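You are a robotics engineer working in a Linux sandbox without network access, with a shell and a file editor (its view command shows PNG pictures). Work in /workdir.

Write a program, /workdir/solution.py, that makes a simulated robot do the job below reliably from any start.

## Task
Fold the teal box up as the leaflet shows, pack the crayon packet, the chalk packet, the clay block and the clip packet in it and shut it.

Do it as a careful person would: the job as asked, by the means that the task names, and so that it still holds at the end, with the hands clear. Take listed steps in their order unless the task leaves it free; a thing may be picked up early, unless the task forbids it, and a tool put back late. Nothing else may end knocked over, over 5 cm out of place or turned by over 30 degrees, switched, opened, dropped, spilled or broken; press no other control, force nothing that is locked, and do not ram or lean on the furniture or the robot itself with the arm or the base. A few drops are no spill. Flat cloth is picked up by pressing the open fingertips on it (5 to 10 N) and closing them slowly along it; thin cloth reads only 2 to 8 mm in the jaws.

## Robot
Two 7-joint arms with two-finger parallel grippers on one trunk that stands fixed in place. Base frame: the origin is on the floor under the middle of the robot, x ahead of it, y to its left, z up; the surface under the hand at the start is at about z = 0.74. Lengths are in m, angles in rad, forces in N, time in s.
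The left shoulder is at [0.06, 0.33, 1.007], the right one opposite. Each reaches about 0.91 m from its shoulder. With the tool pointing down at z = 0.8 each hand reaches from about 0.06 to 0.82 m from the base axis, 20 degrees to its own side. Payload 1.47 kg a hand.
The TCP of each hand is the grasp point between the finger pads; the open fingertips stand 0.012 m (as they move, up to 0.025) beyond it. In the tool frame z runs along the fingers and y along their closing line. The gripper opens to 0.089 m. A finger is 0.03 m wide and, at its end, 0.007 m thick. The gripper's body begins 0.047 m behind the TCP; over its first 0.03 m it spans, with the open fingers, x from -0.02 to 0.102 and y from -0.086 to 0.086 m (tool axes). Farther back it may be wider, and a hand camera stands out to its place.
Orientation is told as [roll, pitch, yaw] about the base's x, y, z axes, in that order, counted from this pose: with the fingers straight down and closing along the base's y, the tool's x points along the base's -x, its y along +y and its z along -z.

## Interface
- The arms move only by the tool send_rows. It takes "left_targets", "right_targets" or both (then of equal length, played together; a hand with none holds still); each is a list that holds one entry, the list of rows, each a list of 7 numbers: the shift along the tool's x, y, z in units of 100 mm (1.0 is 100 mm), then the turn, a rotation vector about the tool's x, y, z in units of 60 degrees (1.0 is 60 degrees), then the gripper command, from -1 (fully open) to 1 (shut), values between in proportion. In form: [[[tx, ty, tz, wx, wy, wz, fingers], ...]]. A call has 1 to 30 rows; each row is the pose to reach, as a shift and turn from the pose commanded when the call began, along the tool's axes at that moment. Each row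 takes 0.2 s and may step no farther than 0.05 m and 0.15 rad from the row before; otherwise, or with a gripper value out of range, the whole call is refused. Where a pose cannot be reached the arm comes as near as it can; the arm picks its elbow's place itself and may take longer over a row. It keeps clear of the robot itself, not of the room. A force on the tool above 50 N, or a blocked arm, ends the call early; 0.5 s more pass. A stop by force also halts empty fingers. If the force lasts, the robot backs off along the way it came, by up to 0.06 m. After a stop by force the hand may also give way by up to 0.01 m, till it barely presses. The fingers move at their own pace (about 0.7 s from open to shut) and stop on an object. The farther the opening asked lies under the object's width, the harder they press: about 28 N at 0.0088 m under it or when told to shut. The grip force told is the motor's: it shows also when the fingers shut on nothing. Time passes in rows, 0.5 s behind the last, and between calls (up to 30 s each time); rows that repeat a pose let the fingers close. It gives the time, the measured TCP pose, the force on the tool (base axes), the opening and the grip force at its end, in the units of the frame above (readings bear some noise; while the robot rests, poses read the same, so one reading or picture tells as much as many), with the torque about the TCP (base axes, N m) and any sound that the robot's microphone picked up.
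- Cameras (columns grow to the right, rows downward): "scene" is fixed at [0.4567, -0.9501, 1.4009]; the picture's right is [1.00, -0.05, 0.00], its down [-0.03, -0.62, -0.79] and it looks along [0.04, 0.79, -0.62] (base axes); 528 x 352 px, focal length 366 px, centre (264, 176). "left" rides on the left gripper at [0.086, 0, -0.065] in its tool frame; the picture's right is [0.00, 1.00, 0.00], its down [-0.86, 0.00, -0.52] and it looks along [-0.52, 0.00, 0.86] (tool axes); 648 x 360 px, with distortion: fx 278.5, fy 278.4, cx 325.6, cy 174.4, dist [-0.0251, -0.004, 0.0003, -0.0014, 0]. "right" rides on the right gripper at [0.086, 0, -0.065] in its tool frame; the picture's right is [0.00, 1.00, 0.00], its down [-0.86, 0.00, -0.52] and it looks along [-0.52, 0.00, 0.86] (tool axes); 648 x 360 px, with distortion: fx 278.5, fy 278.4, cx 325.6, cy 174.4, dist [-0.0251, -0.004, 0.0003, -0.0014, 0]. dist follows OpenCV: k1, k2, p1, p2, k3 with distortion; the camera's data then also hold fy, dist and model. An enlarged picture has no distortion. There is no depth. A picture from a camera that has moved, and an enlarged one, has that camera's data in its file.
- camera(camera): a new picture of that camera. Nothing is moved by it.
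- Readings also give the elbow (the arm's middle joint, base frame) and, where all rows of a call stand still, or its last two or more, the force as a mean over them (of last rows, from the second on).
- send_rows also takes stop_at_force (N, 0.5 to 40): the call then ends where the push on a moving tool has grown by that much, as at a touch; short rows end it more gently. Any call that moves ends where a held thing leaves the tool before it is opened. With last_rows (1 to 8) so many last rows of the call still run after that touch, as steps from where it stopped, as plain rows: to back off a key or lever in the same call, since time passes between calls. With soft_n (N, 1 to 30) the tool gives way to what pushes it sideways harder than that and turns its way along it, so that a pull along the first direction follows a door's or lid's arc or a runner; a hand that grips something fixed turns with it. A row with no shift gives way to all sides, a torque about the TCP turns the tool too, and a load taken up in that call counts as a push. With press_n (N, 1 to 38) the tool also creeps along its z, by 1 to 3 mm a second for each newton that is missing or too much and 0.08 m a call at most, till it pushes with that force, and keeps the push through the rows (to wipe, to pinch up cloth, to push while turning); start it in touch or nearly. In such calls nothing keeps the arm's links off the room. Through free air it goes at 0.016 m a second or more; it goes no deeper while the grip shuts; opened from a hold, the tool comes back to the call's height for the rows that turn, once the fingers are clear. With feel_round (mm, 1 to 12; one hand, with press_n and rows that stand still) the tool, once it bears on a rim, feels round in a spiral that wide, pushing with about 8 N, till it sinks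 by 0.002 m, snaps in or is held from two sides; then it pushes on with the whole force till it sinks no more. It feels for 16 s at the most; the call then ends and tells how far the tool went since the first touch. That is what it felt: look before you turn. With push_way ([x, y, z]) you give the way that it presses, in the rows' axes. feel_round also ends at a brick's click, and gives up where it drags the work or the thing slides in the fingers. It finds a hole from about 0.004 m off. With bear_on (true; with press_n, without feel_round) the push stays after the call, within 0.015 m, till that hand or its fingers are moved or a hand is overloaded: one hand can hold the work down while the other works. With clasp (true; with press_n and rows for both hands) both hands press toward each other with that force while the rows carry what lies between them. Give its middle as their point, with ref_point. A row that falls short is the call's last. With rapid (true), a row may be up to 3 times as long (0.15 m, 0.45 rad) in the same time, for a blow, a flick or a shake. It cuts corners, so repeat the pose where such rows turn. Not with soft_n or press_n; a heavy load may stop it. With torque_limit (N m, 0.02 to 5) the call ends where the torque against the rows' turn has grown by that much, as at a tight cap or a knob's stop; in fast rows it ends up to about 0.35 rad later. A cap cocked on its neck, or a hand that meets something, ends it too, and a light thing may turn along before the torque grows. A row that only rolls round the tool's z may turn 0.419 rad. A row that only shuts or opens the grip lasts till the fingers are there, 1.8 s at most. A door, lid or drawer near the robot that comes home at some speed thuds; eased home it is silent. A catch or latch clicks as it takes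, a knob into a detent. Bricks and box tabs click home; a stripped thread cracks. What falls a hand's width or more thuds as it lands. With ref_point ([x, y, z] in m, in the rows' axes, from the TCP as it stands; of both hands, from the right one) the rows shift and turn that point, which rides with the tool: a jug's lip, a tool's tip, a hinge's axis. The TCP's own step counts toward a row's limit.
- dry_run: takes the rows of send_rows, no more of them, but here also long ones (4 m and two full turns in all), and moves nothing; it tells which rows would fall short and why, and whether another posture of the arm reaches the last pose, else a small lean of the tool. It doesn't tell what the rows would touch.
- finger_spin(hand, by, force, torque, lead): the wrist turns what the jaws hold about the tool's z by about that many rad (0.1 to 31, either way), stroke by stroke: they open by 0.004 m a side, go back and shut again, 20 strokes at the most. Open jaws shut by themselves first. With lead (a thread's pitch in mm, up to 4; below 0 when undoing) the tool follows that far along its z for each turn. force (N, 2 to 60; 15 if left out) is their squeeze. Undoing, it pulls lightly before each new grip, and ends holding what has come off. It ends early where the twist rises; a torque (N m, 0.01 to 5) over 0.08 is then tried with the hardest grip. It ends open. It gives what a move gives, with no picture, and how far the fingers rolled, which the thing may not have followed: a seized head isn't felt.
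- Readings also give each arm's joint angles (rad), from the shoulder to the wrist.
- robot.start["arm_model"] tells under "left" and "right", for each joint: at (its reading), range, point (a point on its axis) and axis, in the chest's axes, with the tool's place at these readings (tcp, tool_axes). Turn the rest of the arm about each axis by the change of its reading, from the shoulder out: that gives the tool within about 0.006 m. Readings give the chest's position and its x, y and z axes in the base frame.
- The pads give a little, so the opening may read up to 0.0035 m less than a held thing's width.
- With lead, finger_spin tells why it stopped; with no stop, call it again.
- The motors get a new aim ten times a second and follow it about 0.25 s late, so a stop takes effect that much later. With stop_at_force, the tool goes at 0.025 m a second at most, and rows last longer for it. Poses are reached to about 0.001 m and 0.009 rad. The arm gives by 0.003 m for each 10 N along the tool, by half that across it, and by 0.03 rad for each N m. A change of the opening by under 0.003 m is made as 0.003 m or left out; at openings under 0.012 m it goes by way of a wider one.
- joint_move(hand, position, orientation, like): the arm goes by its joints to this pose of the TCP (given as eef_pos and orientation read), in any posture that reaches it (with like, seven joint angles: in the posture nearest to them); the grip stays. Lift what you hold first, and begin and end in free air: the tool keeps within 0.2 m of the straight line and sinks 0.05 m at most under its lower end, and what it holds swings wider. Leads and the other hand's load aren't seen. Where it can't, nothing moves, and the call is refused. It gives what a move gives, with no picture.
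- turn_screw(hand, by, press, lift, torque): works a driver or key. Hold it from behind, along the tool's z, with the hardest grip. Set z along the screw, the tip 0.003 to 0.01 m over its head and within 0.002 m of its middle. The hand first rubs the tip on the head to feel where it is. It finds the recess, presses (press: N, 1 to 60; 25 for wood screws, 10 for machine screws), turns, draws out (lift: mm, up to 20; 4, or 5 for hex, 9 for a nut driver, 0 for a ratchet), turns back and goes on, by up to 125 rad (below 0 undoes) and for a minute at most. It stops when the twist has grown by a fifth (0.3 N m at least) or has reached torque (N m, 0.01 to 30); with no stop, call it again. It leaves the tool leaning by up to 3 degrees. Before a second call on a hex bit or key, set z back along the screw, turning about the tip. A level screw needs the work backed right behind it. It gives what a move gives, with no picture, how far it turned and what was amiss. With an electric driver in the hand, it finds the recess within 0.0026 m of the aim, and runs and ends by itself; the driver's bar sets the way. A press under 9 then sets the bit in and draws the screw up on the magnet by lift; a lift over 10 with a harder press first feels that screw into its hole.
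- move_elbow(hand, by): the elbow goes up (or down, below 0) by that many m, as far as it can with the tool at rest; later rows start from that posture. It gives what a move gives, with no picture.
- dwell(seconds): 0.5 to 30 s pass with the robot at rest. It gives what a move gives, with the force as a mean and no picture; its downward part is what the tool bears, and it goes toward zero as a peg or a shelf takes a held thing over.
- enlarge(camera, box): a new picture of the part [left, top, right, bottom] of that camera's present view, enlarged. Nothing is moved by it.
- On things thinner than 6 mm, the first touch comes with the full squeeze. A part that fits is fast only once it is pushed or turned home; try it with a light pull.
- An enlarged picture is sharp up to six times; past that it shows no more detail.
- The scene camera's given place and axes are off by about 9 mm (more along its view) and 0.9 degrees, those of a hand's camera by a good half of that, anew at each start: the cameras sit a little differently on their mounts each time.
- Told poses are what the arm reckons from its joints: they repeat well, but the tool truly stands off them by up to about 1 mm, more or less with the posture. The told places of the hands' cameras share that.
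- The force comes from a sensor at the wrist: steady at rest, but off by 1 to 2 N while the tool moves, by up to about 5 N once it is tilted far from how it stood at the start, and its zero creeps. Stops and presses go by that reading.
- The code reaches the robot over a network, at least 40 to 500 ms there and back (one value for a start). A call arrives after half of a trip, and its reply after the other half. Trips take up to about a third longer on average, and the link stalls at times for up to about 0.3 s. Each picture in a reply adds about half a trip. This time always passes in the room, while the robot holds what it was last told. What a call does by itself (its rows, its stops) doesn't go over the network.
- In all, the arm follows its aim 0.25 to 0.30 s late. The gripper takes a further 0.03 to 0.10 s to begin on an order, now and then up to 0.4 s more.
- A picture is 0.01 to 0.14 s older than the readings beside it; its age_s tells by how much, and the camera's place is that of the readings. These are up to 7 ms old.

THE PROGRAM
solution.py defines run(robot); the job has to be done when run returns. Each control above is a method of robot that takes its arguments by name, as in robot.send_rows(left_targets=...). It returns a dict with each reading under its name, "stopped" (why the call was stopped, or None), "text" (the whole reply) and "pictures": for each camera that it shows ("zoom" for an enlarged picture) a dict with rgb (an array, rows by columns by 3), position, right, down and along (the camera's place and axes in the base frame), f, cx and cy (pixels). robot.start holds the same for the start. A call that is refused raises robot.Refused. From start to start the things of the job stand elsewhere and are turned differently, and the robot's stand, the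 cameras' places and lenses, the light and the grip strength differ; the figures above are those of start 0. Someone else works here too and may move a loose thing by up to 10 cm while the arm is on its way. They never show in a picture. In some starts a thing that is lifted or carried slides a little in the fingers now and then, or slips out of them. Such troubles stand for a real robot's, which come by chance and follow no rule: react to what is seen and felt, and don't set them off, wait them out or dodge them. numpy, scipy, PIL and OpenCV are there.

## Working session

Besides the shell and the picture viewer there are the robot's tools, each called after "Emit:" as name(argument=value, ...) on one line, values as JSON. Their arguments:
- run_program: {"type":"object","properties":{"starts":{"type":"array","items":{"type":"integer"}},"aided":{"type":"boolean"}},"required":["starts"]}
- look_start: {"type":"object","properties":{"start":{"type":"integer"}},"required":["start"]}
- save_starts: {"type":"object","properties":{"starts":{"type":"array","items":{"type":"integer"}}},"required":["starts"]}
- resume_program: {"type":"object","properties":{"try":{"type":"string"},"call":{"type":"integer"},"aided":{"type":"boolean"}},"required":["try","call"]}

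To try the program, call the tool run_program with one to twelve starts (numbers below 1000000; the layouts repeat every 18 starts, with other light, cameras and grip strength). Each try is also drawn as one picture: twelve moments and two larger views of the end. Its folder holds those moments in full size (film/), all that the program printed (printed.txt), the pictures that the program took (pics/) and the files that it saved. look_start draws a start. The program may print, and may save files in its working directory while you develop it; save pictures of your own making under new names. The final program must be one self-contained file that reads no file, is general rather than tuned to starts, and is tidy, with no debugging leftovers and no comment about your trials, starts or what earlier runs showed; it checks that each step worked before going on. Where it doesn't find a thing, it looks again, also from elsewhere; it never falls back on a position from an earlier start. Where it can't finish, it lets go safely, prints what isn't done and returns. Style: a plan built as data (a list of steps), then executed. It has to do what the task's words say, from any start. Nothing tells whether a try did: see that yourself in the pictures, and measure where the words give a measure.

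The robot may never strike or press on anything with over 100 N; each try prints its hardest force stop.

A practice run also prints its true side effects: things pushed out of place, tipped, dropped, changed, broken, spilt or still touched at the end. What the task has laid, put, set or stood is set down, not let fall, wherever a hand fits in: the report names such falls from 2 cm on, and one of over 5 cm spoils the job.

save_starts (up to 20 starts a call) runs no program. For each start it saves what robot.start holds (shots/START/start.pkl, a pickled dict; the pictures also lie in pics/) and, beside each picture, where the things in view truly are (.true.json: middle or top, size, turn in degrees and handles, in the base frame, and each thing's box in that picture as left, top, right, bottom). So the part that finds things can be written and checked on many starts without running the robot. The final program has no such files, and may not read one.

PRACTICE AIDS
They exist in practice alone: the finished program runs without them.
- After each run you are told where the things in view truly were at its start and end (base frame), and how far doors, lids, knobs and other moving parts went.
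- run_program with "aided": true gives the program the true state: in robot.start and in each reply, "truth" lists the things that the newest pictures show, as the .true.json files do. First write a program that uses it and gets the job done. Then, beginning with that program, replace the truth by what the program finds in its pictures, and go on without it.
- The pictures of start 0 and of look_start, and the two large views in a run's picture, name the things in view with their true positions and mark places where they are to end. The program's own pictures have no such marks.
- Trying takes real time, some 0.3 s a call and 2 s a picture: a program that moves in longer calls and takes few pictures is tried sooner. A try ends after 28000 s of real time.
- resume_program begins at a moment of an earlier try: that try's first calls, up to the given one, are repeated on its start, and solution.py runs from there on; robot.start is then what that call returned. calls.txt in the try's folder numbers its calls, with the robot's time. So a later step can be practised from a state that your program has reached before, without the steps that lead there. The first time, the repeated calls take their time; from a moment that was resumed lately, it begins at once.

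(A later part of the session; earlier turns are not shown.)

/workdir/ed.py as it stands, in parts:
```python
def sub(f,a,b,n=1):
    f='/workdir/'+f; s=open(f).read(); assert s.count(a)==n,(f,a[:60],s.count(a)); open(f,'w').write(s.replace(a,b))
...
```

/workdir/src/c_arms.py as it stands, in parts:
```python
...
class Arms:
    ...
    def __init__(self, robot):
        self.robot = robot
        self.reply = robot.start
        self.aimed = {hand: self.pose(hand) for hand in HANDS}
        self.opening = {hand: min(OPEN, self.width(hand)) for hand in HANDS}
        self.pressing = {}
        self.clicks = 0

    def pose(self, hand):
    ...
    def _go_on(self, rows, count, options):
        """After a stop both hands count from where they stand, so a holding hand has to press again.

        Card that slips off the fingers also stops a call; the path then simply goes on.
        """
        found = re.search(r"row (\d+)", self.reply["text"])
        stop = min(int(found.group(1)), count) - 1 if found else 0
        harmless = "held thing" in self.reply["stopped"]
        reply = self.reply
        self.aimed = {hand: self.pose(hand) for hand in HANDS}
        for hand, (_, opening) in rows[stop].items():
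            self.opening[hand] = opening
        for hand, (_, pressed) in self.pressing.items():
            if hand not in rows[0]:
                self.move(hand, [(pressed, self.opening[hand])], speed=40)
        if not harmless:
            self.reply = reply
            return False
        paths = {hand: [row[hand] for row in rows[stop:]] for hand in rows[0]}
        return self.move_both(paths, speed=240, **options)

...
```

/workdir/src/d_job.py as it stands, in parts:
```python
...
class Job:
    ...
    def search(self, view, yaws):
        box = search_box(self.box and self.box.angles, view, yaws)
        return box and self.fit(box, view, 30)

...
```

```bash
cd /workdir && cat src/e_pack.py src/b2_table.py
```

```text
    # ------------------------------------------------------------ packing

    def is_packed(self, packet, seen):
        corners = (np.mgrid[:2, :2, :1].reshape(3, -1).T - (0.5, 0.5, 0)) * packet.size
        inside = self.in_box(carry(frame(turn(Z, seen.yaw), seen.foot), corners))[:, :2]
        off_slot = np.linalg.norm(inside.mean(axis=0) - packet.slot)
        return seen.miss < 2.5 and off_slot < 6 and (np.abs(inside + (0, 2)) < (88, 68)).all()

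    @staticmethod
    def above_packet(packet, seen, height):
        """The pose with the fingertips `height` above what the packet lies on."""
        camera = heading(wrapped(seen.yaw + 17, 180) - 17)
        return frame(aim(camera), seen.foot + (height + tip(packet.size[1])[2]) * Z)

    def find_packet(self, packet):
        """Looks for a packet from high up, then from close by until it is seen to lie still."""
        hand = "left"
        lookouts = [frame(aim(U, -31 * U), OVERVIEW[hand]), self.at(aim(U), (40, 20, 200)),
                    frame(aim(-V), (520, 150, 1020)), frame(aim(V), (520, 200, 1020))]
        for lookout in lookouts:
            self.arms.travel(hand, lookout, OPEN, height=150)
            seen = sight_packet(self.view(hand), packet)
            for _ in range(3):
                if seen is None:
                    break
                self.arms.travel(hand, self.above_packet(packet, seen, 80), OPEN)
                before, seen = seen, sight_packet(self.view(hand), packet)
                if seen and seen.miss < 2.5 and np.linalg.norm(seen.foot - before.foot) < 25:
                    return seen
        raise Failed("the packet was not found")

    def pick(self, packet, seen):
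        hand, width = "left", packet.size[1]
        self.arms.travel(hand, self.above_packet(packet, seen, 35), width + 12, height=90)
        if not self.arms.move(hand, [(self.above_packet(packet, seen, 3), width + 12)], speed=60, stop_at_force=4):
            if self.arms.pose(hand)[2, 3] > self.above_packet(packet, seen, 10)[2, 3]:
                raise Failed("a finger landed on something")
        self.carried = (packet, seen)
        self.arms.grip(hand, width - 10)
        self.check_grip()

    def check_grip(self):
        if abs(self.arms.width("left") - self.carried[0].size[1] + 1) > 4:
            self.carried = None
            raise Failed("the packet is not in the fingers")

    def set_down(self, bottom):
        """Lowers the packet until it stands, at the lowest to the pose `bottom`, and lets it go."""
        hand, width = "left", self.carried[0].size[1]
        self.follow(hand, [(shifted(bottom, 30 * Z), width - 10)], speed=80, stop_at_force=4)
        self.arms.move(hand, [(bottom, width - 10)], speed=40, stop_at_force=4)
        self.arms.grip(hand, width + 7)
        self.carried = None
        self.follow(hand, [(shifted(bottom, 85 * Z), width + 7), (shifted(bottom, 105 * Z), OPEN)], speed=120)

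    def pack(self, name):
        """Takes a packet from where it lies and sets it down at its place in the box."""
        hand, packet = "left", PACKETS[name]
        width = packet.size[1]

        def over(spot, height):
            """The pose with the packet's underside `height` above the box's floor."""
            return self.at(aim(U), (*spot, CARD + 3 + height), tip(width))

        seen = self.find_packet(packet)
        if self.is_packed(packet, seen):
            return
        self.pick(packet, seen)
        for height in (CARRY, 180):
            hover = over((85, 35), height)
            self.arms.travel(hand, hover, width - 10, height=hover[2, 3] - TABLE)
            self.check_grip()
            view = self.view(hand)
            if self.sees_box(view):
                break
        else:
            raise Failed("the box is not where it was")
        held = sight_packet(view, packet, TABLE + CARD + height)
        slipped = (held.foot - hover[:3, 3]) @ hover[:3, 0] if held and held.miss < 2.5 else 0
        spot = np.subtract(packet.slot, (np.clip(slipped, -25, 25), 0))
        self.follow(hand, [(over(spot, CARRY), width - 10)], speed=120)
        self.check_grip()
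        self.set_down(over(spot, -3))
        seen = sight_packet(self.view(hand), packet, TABLE + CARD)
        if seen is None or not self.is_packed(packet, seen):
            raise Failed(f"the {name} does not lie at its place")

    # ------------------------------------------------------------ shutting

    def shut(self):
        """The right hand brings the lid over and down while the left one stays the box and tucks the flap in."""
        tucker = aim(V, 25 * V)

        def left(v, z):
            return self.at(tucker, (0, v, z), flank(tucker, -V, 60)), 60

        def right(angle, reach=84, extra=(0, 0, 0)):
            """The front finger bears on the lid; at the end the rear one stands behind the back wall."""
            axes = aim(U, -np.interp(angle, (120, 159, 167, 176, 181), (40, 28, 20, 12, 7)) * V)
            thickness = np.interp(angle, (120, 150), (FINGER_END, 0))
            return self.at(axes, self.on_lid(angle, reach) + extra, pad(axes, V, OPEN, thickness)), OPEN

        self.begin(BACK, LID_STATES.values())
        self.stand_by("left")
        self.look("left")
        if not self.is_shut():
            start = min(45, self.box.angles["back wall"] + self.box.angles["lid"]) - 8
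            self.arms.travel("left", *left(100, 70))
            self.follow("left", [left(94, 18), left(89, 18)], speed=60, stop_at_force=8)
            self.arms.travel("right", *right(start, 134, -45 * V), height=260)
            self.follow("right", [right(angle, 134) for angle in np.linspace(start, 92, 8)], speed=100)
            path = [right(angle, np.interp(angle, (92, 112), (134, 84))) for angle in np.linspace(92, 159, 11)]
            self.follow("right", path, speed=60, rest=1, stop_at_force=15)
            self.follow("left", [left(112, 30), left(112, 98), left(100, 101)], speed=100)
            self.follow("left", [left(82, 88), left(67, 82)], speed=40, rest=1, stop_at_force=15)
            if not self.arms.move_both({"left": [left(71, 70)], "right": [right(167)]}, speed=20, rest=1,
                                       stop_at_force=15):
                raise Failed("the flap did not go in")
            self.follow("left", [left(112, 70)], speed=60)
            self.follow("right", [right(angle) for angle in (171, 176)], speed=30, stop_at_force=15)
            self.arms.move("right", [right(181), right(183.5)], speed=30, rest=10, stop_at_force=15)
            self.arms.nudge("right", self.way(60 * Z - 8 * V), speed=80)
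            self.stand_by("right")
            self.stand_by("left")
            self.box.angles["flap"] = 86
            self.look("left", LID_STATES["shut"])
            if not self.is_shut():
                raise Failed("the lid did not stay down")

    def is_shut(self):
        return self.box.angles["back wall"] > 80 and self.box.angles["back wall"] + self.box.angles["lid"] > 175

    # ------------------------------------------------------------ after trouble

    def let_go(self):
        """Puts a carried packet back, and takes the hands off the card and up."""
        if self.carried:
            packet, seen = self.carried
            self.arms.travel("left", self.above_packet(packet, seen, CARRY), packet.size[1] - 10, height=100)
            self.set_down(self.above_packet(packet, seen, 0))
        for hand in HANDS:
            if hand not in self.arms.pressing:
                self.arms.grip(hand, min(OPEN, max(24, self.arms.width(hand) + 6)))
                self.arms.nudge(hand, max(0, TABLE + 120 - self.arms.aimed[hand][2, 3]) * Z, speed=100)
        self.release()

    def recover(self):
        """Finds the box again, and gives it room while it is still being folded."""
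        if self.table:
            self.table = TableMap(self.find_box().values())
            self.stand_by("right")
        if self.room and not self.lid_is_up:
            self.make_room(self.room)
        elif self.room:
            self.home = self.box.place


# ---------------------------------------------------------------- the plan

Step = namedtuple("Step", "goal action thing hold", defaults=(None, None))
HOLD_FOR_BACK_EARS = Hold("left", (20, 122), 30 * V, 60)
HOLD_FOR_FRONT = Hold("right", (0, -55), -25 * V, 30, -V)
PLAN = [
    Step("find the blank", Job.survey),
    Step("slide the blank clear", Job.make_room, ROOM_FOR_FRONT),
    Step("fold the right side up", Job.crease, "right side", Hold("left", (55, 50), 25 * V)),
    Step("fold the left side up", Job.crease, "left side", Hold("left", (-45, 50), 25 * V)),
    Step("fold the left back ear in", Job.twist_ear, "left back ear", HOLD_FOR_BACK_EARS),
    Step("fold the right back ear in", Job.twist_ear, "right back ear", HOLD_FOR_BACK_EARS),
    Step("fold the left front ear in", Job.twist_ear, "left front ear", Hold("left", (-80, 190), 35 * V, 10)),
    Step("fold the right front ear in", Job.twist_ear, "right front ear", Hold("left", (85, 190), 35 * V, 10)),
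    Step("fold the front wall up", Job.raise_front, None, HOLD_FOR_FRONT),
    Step("roll the inner wall down", Job.roll_front, None, HOLD_FOR_FRONT),
    Step("slide the lid clear", Job.make_room, ROOM_FOR_WING),
    Step("fold the left wing", Job.crease, "left wing", Hold("left", (-45, -185), 25 * V)),
    Step("slide the box within reach", Job.make_room, ROOM_FOR_LID),
    Step("fold the right wing", Job.crease, "right wing", Hold("left", (50, -185), 25 * V)),
    Step("fold the flap", Job.crease, "flap", Hold("left", (0, -180), 25 * V, 0, U)),
    Step("fold the back wall up", Job.raise_back, None, Hold("left", (0, 30), 22 * V, 40)),
    *(Step(f"pack the {name}", Job.pack, name) for name in PACKETS),
    Step("shut the lid", Job.shut),
]
ATTEMPTS = 4


def perform(job, step):
    if step.hold:
        job.hold(step.hold)
    step.action(job, *([] if step.thing is None else [step.thing]))


def achieve(job, step):
    """Performs a step; after trouble it lets go, looks anew and tries again. Tells whether it worked."""
    for attempt in range(ATTEMPTS):
        try:
            if attempt:
                job.recover()
            perform(job, step)
            return True
        except (Failed, job.robot.Refused) as trouble:
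            print(f"Could not {step.goal}: {trouble}")
        try:
            job.let_go()
        except (Failed, job.robot.Refused) as trouble:
            print(f"Could not let go: {trouble}")
    return False


def run(robot):
    job = Job(robot)
    for index, step in enumerate(PLAN):
        if not achieve(job, step):
            print("Not done:", ", ".join(rest.goal for rest in PLAN[index:]))
            return
    print("The box is folded, packed and shut.")
# ---------------------------------------------------------------- the table and the packets

class TableMap:
    """How far each spot lies from the things on the table, and from its near edge."""

    CELL = 4
    CORNER = np.array([100.0, -900.0])

    def __init__(self, views):
        cells = np.moveaxis(np.mgrid[:230, :360], 0, -1)
        ground = np.concatenate([self.CORNER + self.CELL * cells, np.full((230, 360, 1), TABLE)], axis=-1)
        free, taken = np.zeros((2, 230, 360), bool)
        for view in views:
            pixels = view.project(ground)
            lit_wood = view.wood & (view.rgb[..., 1] > 0.65 * WOOD[1])
            wood, teal, dark = (view.read(layer, pixels) > 0.5 for layer in (lit_wood, view.teal, view.dark))
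            free |= wood | largest_patch(teal)
            taken |= view.shows(pixels, 3) & ~wood & ~dark
        free = largest_patch(ndimage.binary_opening(ndimage.binary_closing(free), iterations=2))
        top = np.zeros(free.shape, np.uint8)
        cv2.fillConvexPoly(top, cv2.convexHull(np.int32(np.argwhere(free)[:, ::-1])), 1)
        beyond_edge = np.maximum.accumulate(top, axis=0) > 0
        self.things = ndimage.binary_opening(taken & ~free & ndimage.binary_erosion(beyond_edge, iterations=4),
                                             iterations=2)
        self.to_things = self._distances(~self.things)
        self.to_edge = self._distances(beyond_edge)

    def _distances(self, inside):
        return self.CELL * (ndimage.distance_transform_edt(inside) - ndimage.distance_transform_edt(~inside))

    def read(self, layer, points):
        cells = np.moveaxis((points[..., :2] - self.CORNER) / self.CELL, -1, 0)
        return ndimage.map_coordinates(layer, cells, order=1, mode="nearest")

    def trouble(self, places, room, margin=0):
        """By how many mm a box at these places lacks room, table under it, or the arms' reach."""
        def laid(points):
            spots = (places[:, :1] + 1j * places[:, 1:2]
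                     + np.exp(1j * np.radians(places[:, 2:])) * (np.asarray(points, float)[:, :2] @ [1, 1j]))
            return np.stack([spots.real, spots.imag], axis=-1)

        def past_limits(hand, spots):
            return np.linalg.norm(laid(spots) - SHOULDER[hand][:2], axis=-1) - np.array(spots)[:, 2]

        outline = np.concatenate([np.linspace(a, b, 9) for a, b in zip(room.outline, np.roll(room.outline, 1, 0))])
        crowded = margin - self.read(self.to_things, laid(np.concatenate([outline, 0.6 * outline]))).min(axis=1)
        overhang = margin - self.read(self.to_edge, laid([(-125, 140), (-125, -300)])).min(axis=1)
        far = margin + past_limits("left", room.left_reaches).max(axis=1)
        near = margin - past_limits("right", room.right_reaches).min(axis=1)
        askew = 2 * (np.abs(wrapped(places[:, 2])) - 8)
        return np.maximum([2 * crowded, overhang, far, near, askew], 0).sum(axis=0)

    def best_place(self, room):
        places = np.mgrid[350:571:5, -330:-69:5, -8:9:4].reshape(3, -1).T.astype(float)
        unease = (((places - (470, -110, 0)) / (30, 60, 5)) ** 2).sum(axis=1)
        return places[np.argmin(self.trouble(places, room) + 0.5 * self.trouble(places, room, 8) + unease)]


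Packet = namedtuple("Packet", "size hue hue_span pale slot")
PACKETS = {
    "crayon packet": Packet((90, 52, 16), 50, 8, 0.42, (-37, 31)),
    "chalk packet": Packet((82, 44, 20), 225, 20, 0.17, (-42, -38)),
    "clay block": Packet((75, 40, 18), 0, 14, 0.17, (43, -38)),
    "clip packet": Packet((60, 40, 18), 125, 24, 0.11, (48, 31)),
}
BOARD = 9.0
Sighting = namedtuple("Sighting", "foot yaw miss")


def packet_patch(view, packet, level):
    """The pixels of a packet's colour that lie together."""
    hue, saturation, value = cv2.cvtColor(view.rgb / 255, cv2.COLOR_RGB2HSV).transpose(2, 0, 1)
    coloured = (np.abs(wrapped(hue - packet.hue)) < packet.hue_span) & (saturation * value > 0.05)
    seeds = ndimage.binary_opening(coloured & (saturation > packet.pale + 0.07), iterations=2)
    pixels = np.argwhere(seeds)[:, ::-1]
    ground = view.on_level(pixels, level + packet.size[2])
    on_table = np.linalg.norm(ground[:, :2] - (550, 0), axis=1) < 520
    seeds[pixels[~on_table, 1], pixels[~on_table, 0]] = False
    if not seeds.any():
        return seeds
    middle = view.on_level(np.argwhere(largest_patch(seeds))[:, ::-1], level + packet.size[2]).mean(axis=0)
    apart = np.linalg.norm(ground - middle, axis=1) > packet.size[0]
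    seeds[pixels[apart, 1], pixels[apart, 0]] = False
    return ndimage.binary_dilation(seeds, iterations=12,
                                   mask=ndimage.binary_opening(coloured & (saturation > packet.pale)))


def sight_packet(view, packet, level=None):
    """Fits the packet's outline to its colour. Gives the middle of its underside and its turn, or None."""
    patch = packet_patch(view, packet, level or TABLE + BOARD)
    if patch.sum() < 120:
        return None
    if level is None:
        ring = ndimage.binary_dilation(patch, iterations=8) & ~ndimage.binary_dilation(patch, iterations=4)
        level = TABLE + (CARD if view.teal[ring].mean() > 0.4 else 0 if view.wood[ring].mean() > 0.55 else BOARD)
    rim = np.argwhere(patch & ~ndimage.binary_erosion(patch))[:, ::-1].astype(float)

    def beyond(points, corners):
        hull = corners[cv2.convexHull(np.float32(corners), returnPoints=False)[:, 0]]
        normals = (np.roll(hull, -1, axis=0) - hull) @ [[0, -1], [1, 0]]
        normals /= np.linalg.norm(normals, axis=1, keepdims=True) + 1e-9
        return (points @ normals.T - (hull * normals).sum(axis=1)).max(axis=1)

    rim = rim[(beyond(rim, rim) > -1.5) & view.shows(rim, 4)]
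    if len(rim) < 30:
        return None
    block = (np.mgrid[:2, :2, :2].reshape(3, -1).T - (0.5, 0.5, 0)) * packet.size

    def misses(values):
        x, y, yaw, swell = values
        corners = view.project(carry(frame(turn(Z, yaw), (x, y, level)), block))
        return np.append(beyond(rim, corners) - swell, 3 * swell)

    middle, _, angle = cv2.minAreaRect(np.float32(view.on_level(rim, level + 0.7 * packet.size[2])[:, :2]))
    fit = min((least_squares(misses, [*middle, angle + quarter, 0], loss="soft_l1", f_scale=0.7, diff_step=1e-5)
               for quarter in (0, 90)), key=lambda result: result.cost)
    miss = np.percentile(np.abs(fit.fun), 75) + max(0, abs(fit.x[3]) - 1.5)
    return Sighting(np.append(fit.x[:2], level), fit.x[2], miss)
```

```bash
cd /workdir && cat src/b_vision.py dev.py build.py
```

```text
# ---------------------------------------------------------------- the box as hinged panels

CARD = 3.0


class Panel:
    """A convex piece of card, described where it lies in the flat blank."""

    def __init__(self, outline, parent=None, hinge=(0, 0), outward=U):
        self.parent, self.outward = parent, outward
        self.hinge = np.array([*hinge, CARD / 2])
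        self.corners = cv2.convexHull(np.float32(outline))[:, 0].astype(float)
        self.length = max((self.corners - hinge) @ outward[:2])
        faces, limits, samples = [Z, -Z], [CARD, 0.0], []
        for first, second in zip(self.corners, np.roll(self.corners, -1, axis=0)):
            along = np.append(unit(second - first), 0)
            faces.append(np.cross(along, Z))
            limits.append(faces[-1][:2] @ first)
            count = int(np.linalg.norm(second - first) / 5)
            for part in (np.arange(count) + 0.5) / max(count, 1):
                for height, face in ((CARD, Z), (0.0, -Z)):
                    samples.append([np.append(first + part * (second - first), height), along, faces[-1], face])
        self.faces, self.limits, self.samples = np.array(faces), np.array(limits), np.array(samples)

    def bent(self, angle):
        axes = turn(np.cross(self.outward, Z), angle)
        return frame(axes, self.hinge - axes @ self.hinge)

    def is_hit(self, eye, rays):
        slope = rays @ self.faces.T
        distance = (self.limits - self.faces @ eye) / np.where(slope == 0, 1e-12, slope)
        return np.where(slope < 0, distance, 0).max(axis=1) < np.where(slope < 0, np.inf, distance).min(axis=1)


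def make_panels():
    def strip(*half):
        return [(sign * u, v) for u, v in half for sign in (1, -1)]

    panels = {
        "base": Panel(strip((101.5, 86.5), (101.5, -86.5))),
        "front wall": Panel(strip((101.5, 86.5), (101.5, 139.6)), "base", (0, 86.5), V),
        "wall top": Panel(strip((98.6, 139.6), (98.6, 146.6)), "front wall", (0, 139.6), V),
        "inner wall": Panel(strip((98.6, 146.6), (95.6, 196.5)), "wall top", (0, 146.6), V),
        "back wall": Panel(strip((101.5, -86.5), (101.5, -139.6)), "base", (0, -86.5), -V),
        "lid": Panel(strip((97, -139.6), (97, -302)), "back wall", (0, -139.6), -V),
        "flap": Panel(strip((91.5, -302), (79.5, -346)), "lid", (0, -302), -V),
    }
    wing = [(97, -147), (106, -149), (116, -155), (128, -170), (140.8, -196), (140.8, -278), (97, -295)]
    ear = [(104.5, 83.2), (152, 83.2), (152, 121.7), (142, 142.2), (104.5, 142.2)]
    for side, su in (("left", 1), ("right", -1)):
        wall = [(su * u, v) for u in (101.5, 154.3) for v in (83.2, -83.2)]
        panels[f"{side} side"] = Panel(wall, "base", (su * 101.5, 0), su * U)
        panels[f"{side} wing"] = Panel([(su * u, v) for u, v in wing], "lid", (su * 97, -220), su * U)
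        tab = [(su * u, v) for u, v in ((37, 196.5), (73, 196.5), (71, 199.3), (39, 199.3))]
        panels[f"{side} tab"] = Panel(tab, "inner wall", (0, 196.5), V)
        for end, sv in (("front", 1), ("back", -1)):
            panels[f"{side} {end} ear"] = Panel([(su * u, sv * v) for u, v in ear], f"{side} side",
                                                (su * 101.5, sv * 83.2), sv * V)
    return panels


PANELS = make_panels()


class Box:
    """Where the box lies (x, y, yaw) and how far each panel is folded."""

    def __init__(self, place, angles=None):
        self.place = np.array(place, float)
        self.angles = dict(angles or dict.fromkeys(PANELS, 0.0))
        self.error = np.inf

    def folded(self, angles):
        return Box(self.place, {**self.angles, **angles})

    def distance(self, place):
        """How far the box's corners lie from where they would at another place."""
        return np.linalg.norm(self.place[:2] - place[:2]) + 3 * abs(wrapped(self.place[2] - place[2]))

    @property
    def pose(self):
        return table_frame(*self.place)

    def panel_poses(self):
        poses = {None: self.pose}
        for name, panel in PANELS.items():
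            poses[name] = poses[panel.parent] @ panel.bent(self.angles[name])
        return poses

    def hits(self, view, pixels):
        """For each panel, which of the pixels it covers."""
        rays, poses = view.rays(pixels), self.panel_poses()
        inverses = (np.linalg.inv(poses[name]) for name in PANELS)
        return np.array([panel.is_hit(carry(inverse, view.pose[:3, 3]), rays @ inverse[:3, :3].T)
                         for panel, inverse in zip(PANELS.values(), inverses)])

    def covers(self, view, pixels):
        return self.hits(view, pixels).any(axis=0)

    def silhouette(self, view):
        """Points where the printed faces end in the picture: (panel, flat point, pixel, outward normal)."""
        poses, found = self.panel_poses(), []
        for index, (name, panel) in enumerate(PANELS.items()):
            point, along, outward, face = panel.samples.transpose(1, 0, 2)
            sight = carry(np.linalg.inv(poses[name]), view.pose[:3, 3]) - point
            pixel, ahead, beyond = (view.project(carry(poses[name], point + step)) for step in (0, along, outward))
            keep = ((sight * face).sum(1) > 0.15 * np.linalg.norm(sight, axis=1)) & view.shows(pixel, 5)
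            normal = (ahead - pixel)[keep] @ [[0, 1], [-1, 0]]
            normal *= np.sign((normal * (beyond - pixel)[keep]).sum(1, keepdims=True))
            normal /= np.linalg.norm(normal, axis=1, keepdims=True) + 1e-12
            found.append((np.full(keep.sum(), index), point[keep], pixel[keep], normal))
        index, point, pixel, normal = (np.concatenate(part) for part in zip(*found))
        others = self.hits(view, pixel + 0.5 * normal)
        others[index, np.arange(len(index))] = False
        free = ~others.any(axis=0) & ~self.covers(view, pixel + 6 * normal)
        return index[free], point[free], pixel[free], normal[free]


# ---------------------------------------------------------------- pictures

WOOD = np.array([140.0, 120.0, 88.0])


class Mount:
    """Corrects a camera's told place: by a shift and a turn on its hand, and by a shift in the room."""

    def __init__(self):
        self.on_hand, self.in_room = np.zeros(6), np.zeros(3)

    def correct(self, told):
        swing = Rotation.from_rotvec(self.on_hand[3:], degrees=True).as_matrix()
        return shifted(told, self.in_room) @ frame(swing, self.on_hand[:3])


class View:
    """A hand camera's picture, freed of distortion and of its colour cast."""

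    def __init__(self, picture, mount):
        self.focal = np.array([picture["f"], picture.get("fy", picture["f"])])
        self.centre = np.array([picture["cx"], picture["cy"]])
        lens = np.array([[self.focal[0], 0, self.centre[0]], [0, self.focal[1], self.centre[1]], [0, 0, 1]])
        rgb = cv2.undistort(np.ascontiguousarray(picture["rgb"][..., :3]), lens,
                            np.array(picture.get("dist", np.zeros(5)), float))
        self.rgb = cv2.GaussianBlur(np.float32(rgb), (0, 0), 0.8)
        axes = Rotation.from_matrix(np.column_stack([picture[key] for key in ("right", "down", "along")]))
        self.told = frame(axes.as_matrix(), 1000 * np.array(picture["position"]))
        self.mount = mount
        brown = self.rgb[self._brown()]
        if len(brown) > 4000 and np.percentile(brown[:, 1], 95) > 80:
            self.rgb *= WOOD / np.median(brown[brown[:, 1] > 0.75 * np.percentile(brown[:, 1], 95)], axis=0)
        red, green, blue = self.rgb.transpose(2, 0, 1)
        self.tint = (green + blue) / 2 - red
        self.teal = (red < 0.75 * green - 3) & (blue > 0.8 * green) & (blue < 1.3 * green)
        self.wood = self._brown()
        self.dark = self.rgb.max(axis=2) < 55

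    def _brown(self):
        red, green, blue = self.rgb.transpose(2, 0, 1)
        return (red > green) & (red < 1.45 * green) & (blue < 0.85 * green) & (blue > 0.5 * green) & (green > 45)

    @property
    def pose(self):
        return self.mount.correct(self.told)

    def project(self, points):
        local = carry(np.linalg.inv(self.pose), points)
        return self.centre + self.focal * local[..., :2] / np.maximum(local[..., 2:], 1e-3)

    def rays(self, pixels):
        return np.column_stack([(pixels - self.centre) / self.focal, np.ones(len(pixels))]) @ self.pose[:3, :3].T

    def on_level(self, pixels, height):
        rays, eye = self.rays(pixels), self.pose[:3, 3]
        return eye + rays * ((height - eye[2]) / np.minimum(rays[:, 2], -0.05))[:, None]

    def shows(self, pixels, margin=0):
        return ((pixels >= margin) & (pixels <= np.array(self.teal.shape[::-1]) - 1 - margin)).all(axis=-1)

    @staticmethod
    def read(layer, pixels):
        return ndimage.map_coordinates(np.float32(layer), [pixels[..., 1], pixels[..., 0]], order=1)

    def grid(self, step):
        rows, columns = np.mgrid[step // 2:self.teal.shape[0]:step, step // 2:self.teal.shape[1]:step]
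        return np.column_stack([columns.ravel(), rows.ravel()]), rows.shape


def largest_patch(mask):
    labels, count = ndimage.label(mask)
    return labels == 1 + np.argmax(np.bincount(labels.ravel())[1:]) if count else mask


def find_edges(view, pixel, normal, reach):
    """How far along each normal the card ends and the table begins; NaN where that is not seen."""
    steps, half = np.arange(-reach - 3, reach + 3.1, 0.5), 6
    line = pixel[:, None] + steps[:, None] * normal[:, None]
    tint, teal, wood = (view.read(layer, line) for layer in (view.tint, view.teal, view.wood))
    valid = (teal[:, :-2 * half] > 0.9) & (wood[:, 2 * half:] > 0.9)
    drop = (tint[:, half - 2:-half - 2] - tint[:, half + 2:tint.shape[1] - half + 2]) * valid
    best = np.argmax(drop / (1 + np.abs(steps[half:-half]) / (2 * reach)), axis=1)
    window = np.take_along_axis(tint, best[:, None] + np.arange(2 * half + 1), axis=1)
    share = (window - window[:, -1:]) / np.maximum(window[:, :1] - window[:, -1:], 1)
    return np.where(drop.max(axis=1) > 15, steps[best] + 0.5 * (share.sum(axis=1) - 0.5), np.nan)


def fit_box(box, views, doubt, reaches, slack=20.0, mount=None):
    """Lays the box's outline on the edges in the views, and returns the box that fits.

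    `doubt` names the angles that may be off, and by how much; `slack` does so for the place.
    A `mount` that is given is corrected along the way.
    """
    names = list(doubt)
    prior = np.concatenate([box.place, [box.angles[name] for name in names], [0] * 6 if mount else []])
    spread = np.concatenate([[slack, slack, slack / 4], list(doubt.values()), [6] * 3 + [0.7] * 3 if mount else []])

    def unpack(values):
        if mount:
            mount.on_hand = values[-6:]
        return Box(values[:3], {**box.angles, **dict(zip(names, values[3:]))})

    def misses(values, edges):
        poses = unpack(values).panel_poses()
        stack = np.array([poses[name] for name in PANELS])
        gaps = []
        for view, index, point, seen, normal in edges:
            placed = np.einsum("nij,nj->ni", stack[index, :3, :3], point) + stack[index, :3, 3]
            gaps.append(((view.project(placed) - seen) * normal).sum(axis=1))
        return np.concatenate(gaps)

    values = prior
    for reach in reaches:
        edges = []
        for view in views:
            index, point, pixel, normal = unpack(values).silhouette(view)
            offset = find_edges(view, pixel, normal, reach)
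            seen = np.isfinite(offset)
            edges.append((view, index[seen], point[seen], (pixel + offset[:, None] * normal)[seen], normal[seen]))
        gaps = misses(values, edges)
        slopes = np.column_stack([(misses(values + 0.01 * step, edges) - gaps) / 0.01 for step in np.eye(len(values))])
        for scale in (reach, reach / 2, reach / 3, reach / 4):
            weights = 0.3 / (1 + (gaps / scale) ** 2)
            firmness = slopes.T @ (weights[:, None] * slopes) + np.diag(spread ** -2.0)
            values = values - np.linalg.solve(firmness, slopes.T @ (weights * gaps) + (values - prior) / spread ** 2)
            gaps = misses(values, edges)
    fitted = unpack(values)
    fitted.error = (np.sqrt(np.diag(np.linalg.inv(firmness)))[:3] * (1, 1, 3)).max()
    fitted.count = len(gaps)  # DEV
    return fitted


def mismatch(box, view):
    """The area in mm2 where the picture shows table in place of the box, or more card beside it."""
    pixels, shape = view.grid(4)
    covered = box.covers(view, pixels).reshape(shape)
    teal, wood = (layer[pixels[:, 1], pixels[:, 0]].reshape(shape) for layer in (view.teal, view.wood))
    joined = ndimage.binary_propagation(teal & covered, mask=teal)
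    wrong = (ndimage.binary_opening(covered & wood, np.ones((3, 3)))
             | ndimage.binary_opening(joined & ~covered, np.ones((2, 2))))
    depth = carry(np.linalg.inv(view.pose), view.on_level(pixels[wrong.ravel()], TABLE))[:, 2]
    return ((4 * np.minimum(depth, 450) / view.focal[0]) ** 2).sum()


def search_box(angles, view, yaws):
    """The place at which a box folded like this best covers the largest teal patch of a view from above."""
    pixels, shape = view.grid(8)
    patch = largest_patch(ndimage.binary_opening(view.teal, iterations=2))[pixels[:, 1], pixels[:, 0]]
    if patch.sum() < 30:
        return None
    known = patch | view.wood[pixels[:, 1], pixels[:, 0]]
    ground = view.on_level(pixels, TABLE)[:, :2]
    trials = []
    for yaw in yaws:
        box = Box([*ground[patch].mean(axis=0), yaw], angles)
        for _ in range(4):
            covered = box.covers(view, pixels) & known
            overlap = (covered & patch).sum() / (covered | patch).sum()
            trials.append((overlap, Box(box.place, angles)))
            box.place[:2] += ground[patch].mean(axis=0) - ground[covered].mean(axis=0) if covered.any() else 0
    return max(trials, key=lambda trial: trial[0])[1]


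# ================================================================ development wrapper
import json as _json, sys as _sys, traceback as _tb
_FIRST, _LAST, _STATE = __FIRST__, __LAST__, __STATE__
_log = open('log.txt', 'w', buffering=1) if __FILE__ else _sys.stdout
_T = {'t': 0, 'truth': {}, 'job': None, 'n': 0, 'p': 0}
_short = lambda n: ''.join(w[0] for w in n.replace('teal box ', '').replace('lid wing', 'wing').replace('lid flap', 'flap').split())
def _say(*a): print('%4.0f' % _T['t'], *a, file=_log)
def _r(a, k=1): return ' '.join('%.*f' % (k, x) for x in np.ravel(a))
def _wrap_robot(robot):
    class R:
        start, Refused = robot.start, robot.Refused
        def __getattr__(s, name):
            def call(**kw):
                r = getattr(robot, name)(**kw); _T['t'] = r.get('time_s', _T['t']); _T['n'] += 1; _T['p'] += name == 'camera'
                if 'truth' in r:
                    _T['truth'].update({t['name']: t for t in r['truth']})
                extra = [l for l in r['text'].split('\n') if 'heard' in l or 'stopped' in l or 'short' in l]
                if extra and 'held thing' in extra[0]: extra = ['held thing ' + extra[0][8:30]] + extra[1:]
                if extra: _say('    >>', ' | '.join(extra)[:150])
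                return r
            return call
    return R()
def _angles():
    a = {_short(n): t['now'] for n, t in _T['truth'].items() if 'now' in t}; old = _T.get('shown', {})
    ch = {k: v for k, v in a.items() if abs(v - old.get(k, 0)) >= 2}; _T['shown'] = {**old, **ch}
    return ' '.join('%s%.0f' % kv for kv in ch.items())
_mb = Arms.move_both
def _move_both(s, paths, **kw):
    ok = _mb(s, paths, **kw); job = _T['job']; f = _sys._getframe(1); names = []
    while f and len(names) < 3:
        if f.f_code.co_name not in ('move', 'follow', 'nudge', 'grip'): names.append('%s:%d' % (f.f_code.co_name, f.f_lineno))
        f = f.f_back
    for h in paths:
        off = np.linalg.norm(s.pose(h)[:3, 3] - s.aimed[h][:3, 3]); F = s.force(h)
        if job.box is not None and (not names[0].startswith('travel') or off > 3):
            _say('  ', names[0], h[0], _r(job.in_box(carry(s.pose(h), tip(s.width(h))))), 'w%.1f' % s.width(h), 'F', _r(job.box.pose[:3, :3].T @ F, 0), 'off%.0f' % off if off > 3 else '', '' if ok else 'STOP', _angles())
    return ok
Arms.move_both = _move_both
_fits = Job.fits
def _fits2(s, box, view, leeway=1):
    ok = _fits(s, box, view, leeway)
    if box is not None and (not ok or box is not _T.get('lastbox')):
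        _T['lastbox'] = box
        b = _T['truth'].get('teal box'); tr = {_short(n): t['now'] for n, t in _T['truth'].items() if 'now' in t}
        e = _r([box.place[0] - 1000 * b['centre'][0], box.place[1] - 1000 * b['centre'][1], wrapped(box.place[2] - b['yaw'] - 180)]) if b else ''
        d = ' '.join('%s%.0f' % (_short(n), box.angles[n]) + ('/%.0f' % tr[_short(n)] if _short(n) in tr else '') for n in s.doubt
                     if abs(box.angles[n] - (s.box.angles[n] if s.box else 0)) > 1.5 or abs(box.angles[n] - tr.get(_short(n), box.angles[n])) > 4)
        _say(' LOOK' if ok else ' BADLOOK', '#%d' % _T['p'], _r(box.place), '|', e, '| e%.2f n%d m%.0f' % (box.error, box.count, mismatch(box, view)), d)
    return ok
Job.fits = _fits2
_sp = sight_packet
def sight_packet(view, packet, level=None):
    g = _sp(view, packet, level); n = [k for k in PACKETS if PACKETS[k] is packet][0]; t = _T['truth'].get(n)
    _say(' SIGHT #%d' % _T['p'], n[:5], None if g is None else _r(g.foot) + ' y%.0f m%.1f' % (g.yaw, g.miss), '|',
         _r([*(g.foot - 1000 * np.array(t['centre']) + [0, 0, packet.size[2] / 2]), wrapped(g.yaw - t['yaw'] - 90, 180)]) if g and t else '')
    return g
import base64 as _b64, zlib as _zl
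_ROOMS = (ROOM_FOR_FRONT, ROOM_FOR_WING, ROOM_FOR_LID)
def _pack(t): return t and _b64.b64encode(_zl.compress(np.packbits([t.things, t.to_edge > 0]).tobytes())).decode()
def _unpack(s):
    if not s: return None
    a, b = np.unpackbits(np.frombuffer(_zl.decompress(_b64.b64decode(s)), np.uint8)).astype(bool).reshape(2, 230, 360)
    t = TableMap.__new__(TableMap); t.things = a; t.to_things = t._distances(~a); t.to_edge = t._distances(b); return t
_view = Job.view
def _view2(s, hand):
    v = _view(s, hand); b = _T['truth'].get('teal box')
    if s.box is not None:
        with open('looks.txt', 'a') as f: print(_json.dumps(dict(n=_T['p'], t=_T['t'], hand=hand, at=v.told[:3, 3].round(1).tolist(), mount=np.r_[v.mount.on_hand, v.mount.in_room].round(3).tolist(), place=s.box.place.round(1).tolist(),
            angles={k: round(float(x), 1) for k, x in s.box.angles.items()}, doubt=s.doubt, states=s.states, step=_T.get('step'),
            truth=b and [1000 * b['centre'][0], 1000 * b['centre'][1], wrapped(b['yaw'] + 180)],
            now={n[9:].replace('lid wing', 'wing').replace('lid flap', 'flap'): t['now'] for n, t in _T['truth'].items() if 'now' in t})), file=f)
    return v
Job.view = _view2
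_perform = perform
def _state(job):
    return dict(mounts={h: np.r_[job.mounts[h].on_hand, job.mounts[h].in_room].round(3).tolist() for h in HANDS}, states=job.states, home=None if job.home is None else job.home.tolist(), clicks=job.arms.clicks, place=job.box.place.round(2).tolist(), angles={k: round(float(v), 1) for k, v in job.box.angles.items()},
                doubt=job.doubt, held=None if job.held is None else [i for i, s in enumerate(_ALL) if s.hold is job.held][0],
                room=None if job.room is None else [r is job.room for r in _ROOMS].index(True), table=_pack(job.table),
                pressing={h: [p.round(5).tolist() for p in v] for h, v in job.arms.pressing.items()},
                aimed={h: job.arms.aimed[h].round(6).tolist() for h in HANDS}, opening={h: float(job.arms.opening[h]) for h in HANDS})
def perform(job, step):
    i = [k for k, s in enumerate(_ALL) if s is step][0]
    if _T['job'] is None and _STATE:
        S = _STATE; job.box = Box(S['place'], S['angles']); job.doubt = S['doubt']; job.states = S['states']; job.home = S['home'] and np.array(S['home']); job.arms.clicks = S['clicks']; job.held = None if S['held'] is None else _ALL[S['held']].hold
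        job.room = None if S['room'] is None else _ROOMS[S['room']]; job.table = _unpack(S.get('table'))
        for h in HANDS: job.mounts[h].on_hand = np.array(S['mounts'][h][:6]); job.mounts[h].in_room = np.array(S['mounts'][h][6:]); job.arms.aimed[h] = np.array(S['aimed'][h]); job.arms.opening[h] = S['opening'][h]
        job.arms.pressing = {h: tuple(np.array(p) for p in v) for h, v in S['pressing'].items()}
    _T['job'] = job; _T['step'] = i
    _say('STEP', i, step.goal, '#%d' % _T['n'])
    try:
        _perform(job, step)
    except Exception as e:
        _say('FAILED', i, repr(e)); raise
    if __FILE__:
        with open('states.txt', 'a') as f: print(_json.dumps([i + 1, _T['t'], _state(job)]), file=f)
_ALL = list(PLAN); PLAN[:] = _ALL[_FIRST:_LAST]
_run = run
def run(robot):
    _T['t'] = robot.start.get('time_s', 0)
    _run(_wrap_robot(robot))
"""build.py [final] | build.py FIRST LAST [RUN]  -> solution.py"""
import sys,json,glob,re
parts=[open('/workdir/src/'+f).read().strip('\n') for f in('a_base.py','b_vision.py','b2_table.py','c_arms.py','d_job.py','e_pack.py')]
src='\n\n\n'.join(parts[:5])+'\n\n'+parts[5]+'\n'
if sys.argv[1]!='final':
    first,last=int(sys.argv[1]),int(sys.argv[2]); state=None
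    if len(sys.argv)>3:
        d=glob.glob(f'/workdir/runs/{sys.argv[3]}')[0]
        i,t,state=[s for s in map(json.loads,open(d+'/states.txt')) if s[0]==first][-1]
        calls=[l for l in open(d+'/calls.txt')]
        print('state time',t); 
        for l in calls:
            m=re.findall(r'(\d+\.\d+) s',l) or re.findall(r'(\d+\.\d+)',l)
            if m and abs(float(m[0])-t)<0.35: print(l.strip()[:100])
    src+=open('/workdir/dev.py').read().replace('__FIRST__',str(first)).replace('__LAST__',str(last)).replace('__STATE__',repr(state)).replace('__FILE__','True')
open('/workdir/solution.py','w').write(src)
import os
if os.environ.get('PROBE'): open('/workdir/solution.py','a').write('\n'+open(os.environ['PROBE']).read())
```

```bash
cd /workdir && ls runs/046_start9 runs/046_start9/* | head -80; tail -25 runs/046_start9/calls.txt | cut -c1-400
```

```text
runs/046_start9/calls.txt
runs/046_start9/film.png
runs/046_start9/log.txt
runs/046_start9/looks.txt
runs/046_start9/printed.txt
runs/046_start9/solution.py

runs/046_start9:
calls.txt
film
film.png
log.txt
looks.txt
pics
printed.txt
solution.py

runs/046_start9/film:
00_0s.png
01_18s.png
02_41s.png
03_68s.png
04_87s.png
05_107s.png
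06_133s.png
07_157s.png
08_195s.png
09_247s.png
10_297s.png
11_335s.png

runs/046_start9/pics:
171_left.json
171_left.png
175_left.json
175_left.png
133 286.7 s send_rows
134 291.0 s send_rows
135 293.1 s send_rows
136 296.7 s send_rows
137 298.4 s send_rows
138 298.4 s camera
139 301.8 s send_rows
140 303.4 s send_rows
141 304.9 s send_rows
142 304.9 s camera
143 306.8 s send_rows
144 308.2 s send_rows
145 309.4 s send_rows
146 314.4 s send_rows
147 316.1 s send_rows
148 317.2 s send_rows
149 320.3 s send_rows
150 322.7 s send_rows
151 326.9 s send_rows
152 328.5 s send_rows
153 329.8 s send_rows
154 331.5 s send_rows
155 332.5 s send_rows
156 333.7 s send_rows
157 335.1 s send_rows
```

View /workdir/runs/046_start9/film.png

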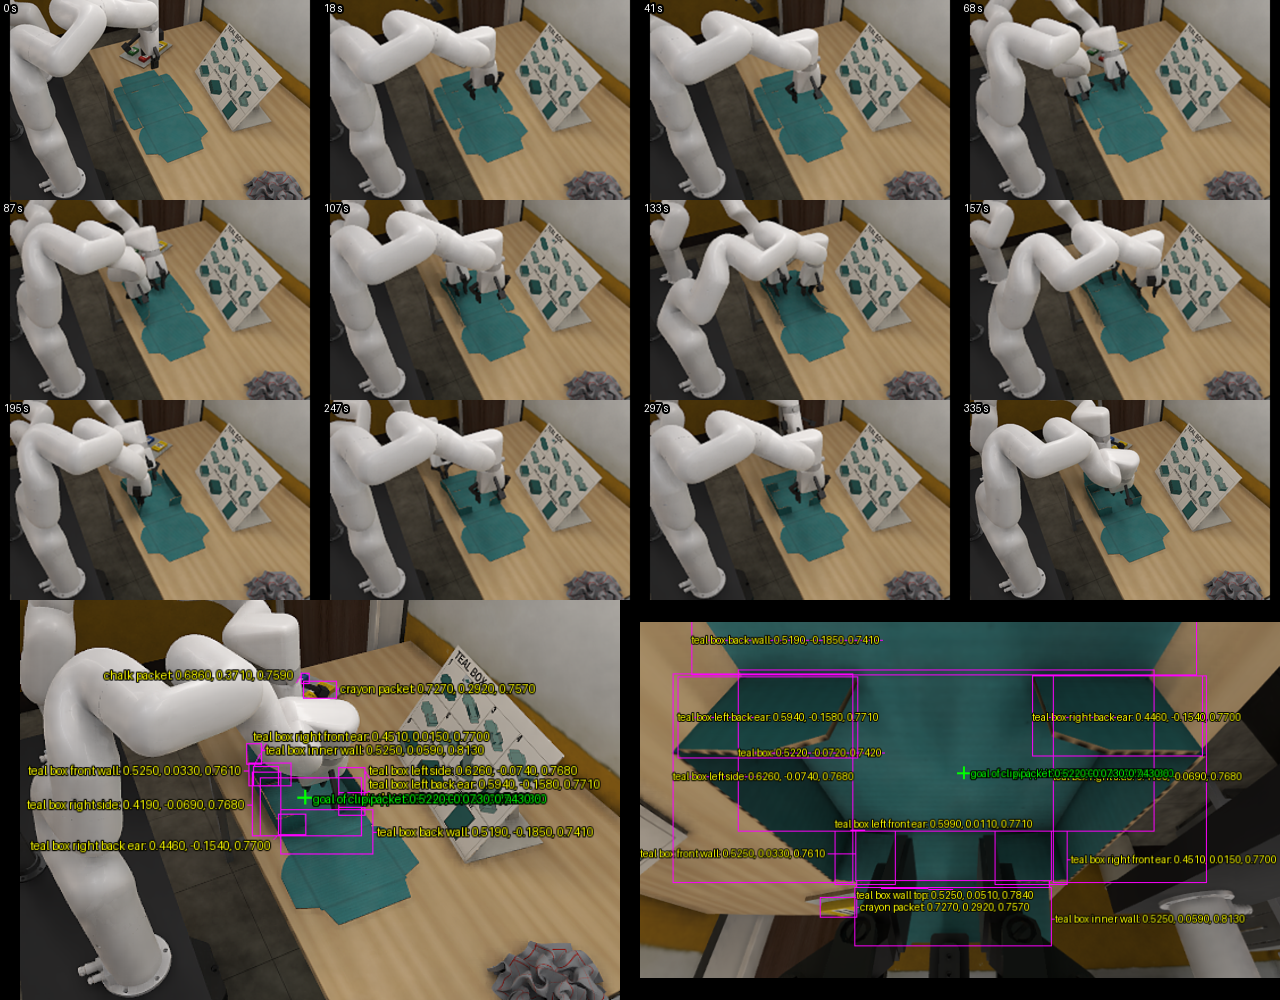

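```bash
cd /workdir && grep -n -A32 "STEP 8" runs/044_start9/log.txt | cut -c1-200 | head -90; ls runs | tail -8
```

```text
93: 291 STEP 8 fold the front wall up #135
94- 294    release:835 l 83.4 178.7 81.4 w10.1 F 1 1 -0   
95- 300  LOOK #28 523.2 -67.5 -1.6 | 2.2 -0.5 0.4 | e0.28 n179 m626 
96- 303    hold:814 r -0.2 -41.9 15.2 w29.7 F 0 0 0   
97- 305    hold:821 r 0.5 -41.9 9.4 w30.1 F -1 -0 14 off9  
98- 306    hold:824 r 0.3 -41.8 9.2 w31.1 F -3 1 28 off18  
99- 306  LOOK #29 523.4 -67.4 -1.6 | 2.4 -0.4 0.4 | e0.28 n171 m574 
100- 310    prise:874 l -0.6 184.7 2.7 w36.0 F -3 1 7 off4  
101- 311    prise:877 l -0.8 178.7 2.8 w36.4 F 0 4 0   
102- 316    prise:879 l -0.9 143.0 54.3 w35.7 F -0 2 -0   wt13
103- 317    prise:883 l -1.0 185.0 30.0 w35.7 F -0 1 -1   
104- 322    raise_front:989 l 0.5 133.6 46.3 w36.4 F 1 4 0   fw13 wt43 iw14
105- 324    raise_front:990 l 0.7 144.7 32.1 w3.2 F 1 -2 0   fw9 wt48 iw17
106- 328    raise_front:993 l 0.3 89.0 80.2 w3.2 F -1 4 -5 off3  fw84 wt10 rfe89 iw-3
107- 330    raise_front:994 l 0.2 119.6 71.7 w30.1 F 0 1 -0   fw48 wt24 rfe87 iw5
108- 332    raise_front:995 l 0.7 119.1 115.9 w30.1 F -0 0 -1   fw41
109- 334  LOOK #30 519.4 -70.5 -0.8 | -2.6 -1.5 0.2 | e0.42 n174 m481 rs96/87 fw32/41 wt31/23 iw11/5
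110- 334 STEP 9 roll the inner wall down #156
111- 337    roll_front:1013 l 1.3 152.2 63.4 w0.0 F -2 5 5   fw17 wt51 iw15
112- 343     >> held thing in row 26 (left hand):
113- 344    _go_on:599 r 4.0 -40.8 9.1 w30.8 F -4 -4 33 off18  rs90 fw90 ls90 wt97 rfe91 lfe91 iw55
114- 345    _go_on:604 l 2.6 75.2 17.6 w28.3 F 4 1 2 off5  
115- 345    roll_front:1014 l 2.6 75.2 17.6 w28.3 F 4 1 2 off5  
116- 346    roll_front:1020 l 2.7 77.5 16.9 w24.1 F 2 2 6 off6  iw61
117- 348    roll_front:1020 l 2.5 78.3 17.1 w23.1 F 3 1 5 off6  iw63
118- 349    roll_front:1020 l 2.7 78.9 17.1 w22.0 F 4 -1 3 off7  wt93 iw68
119- 350    roll_front:1020 l 2.6 79.0 17.2 w22.0 F 2 -0 5 off8  
120- 351    roll_front:1020 l 2.6 79.3 17.2 w21.3 F 4 -2 0 off5  wt91 iw72
121- 352    roll_front:1020 l 1.7 80.6 17.5 w19.9 F 5 -1 -0   wt86 iw78
122- 354    roll_front:1020 l 1.3 80.7 18.9 w19.2 F 5 -1 -4   wt84 iw82
123- 355    roll_front:1023 l 0.1 79.2 22.3 w30.4 F 1 -3 -0 off5  fw88 iw69
124- 356    roll_front:1024 l -0.8 82.6 81.4 w30.1 F 0 1 -1   rs87 fw51 ls85 wt56 rfe87 lfe88 iw43
125- 358  LOOK #31 520.0 -69.6 -0.5 | -2.0 -1.6 0.5 | e0.50 n171 m238 rs95/87 fw51/51 wt64/56 iw43/43
041_start3
041_start8
043_start9
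044_start13
044_start8
044_start9
045_start9
046_start9
```

```bash
cd /workdir && cat ed.py && python3 - <<'E'
from ed import *
sub('src/c_arms.py','''        Card that slips off the fingers also stops a call; the path then simply goes on.
        """
        found = re.search(r"row (\\d+)", self.reply["text"])
        stop = min(int(found.group(1)), count) - 1 if found else 0
        harmless = "held thing" in self.reply["stopped"]
        reply = self.reply
''','''        Card that slips off the fingers, or jolts the holding hand, also stops a call; the path then goes on.
        """
        reply, why = self.reply, self.reply["stopped"]
        found = re.search(r"row (\\d+)", reply["text"])
        stop = min(int(found.group(1)), count) - 1 if found else 0
        jolted = any(f"({hand} hand)" in why for hand in self.pressing if hand not in rows[0])
        self.stops += 1
        harmless = ("held thing" in why or jolted) and self.stops < 6
''')
sub('src/c_arms.py','''        self.pressing = {}
        self.clicks = 0
''','''        self.pressing = {}
        self.clicks = self.stops = 0
''')
E
grep -n "stops" src/c_arms.py
```

```text
def sub(f,a,b,n=1):
    f='/workdir/'+f; s=open(f).read(); assert s.count(a)==n,(f,a[:60],s.count(a)); open(f,'w').write(s.replace(a,b))
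def between(f,a,b,new):
    f='/workdir/'+f; s=open(f).read(); assert s.count(a)==1,(a,s.count(a)); i=s.index(a); j=s.index(b,i+len(a)); open(f,'w').write(s[:i]+new+s[j:])
12:        self.clicks = self.stops = 0
91:        Card that slips off the fingers, or jolts the holding hand, also stops a call; the path then goes on.
97:        self.stops += 1
98:        harmless = ("held thing" in why or jolted) and self.stops < 6
```

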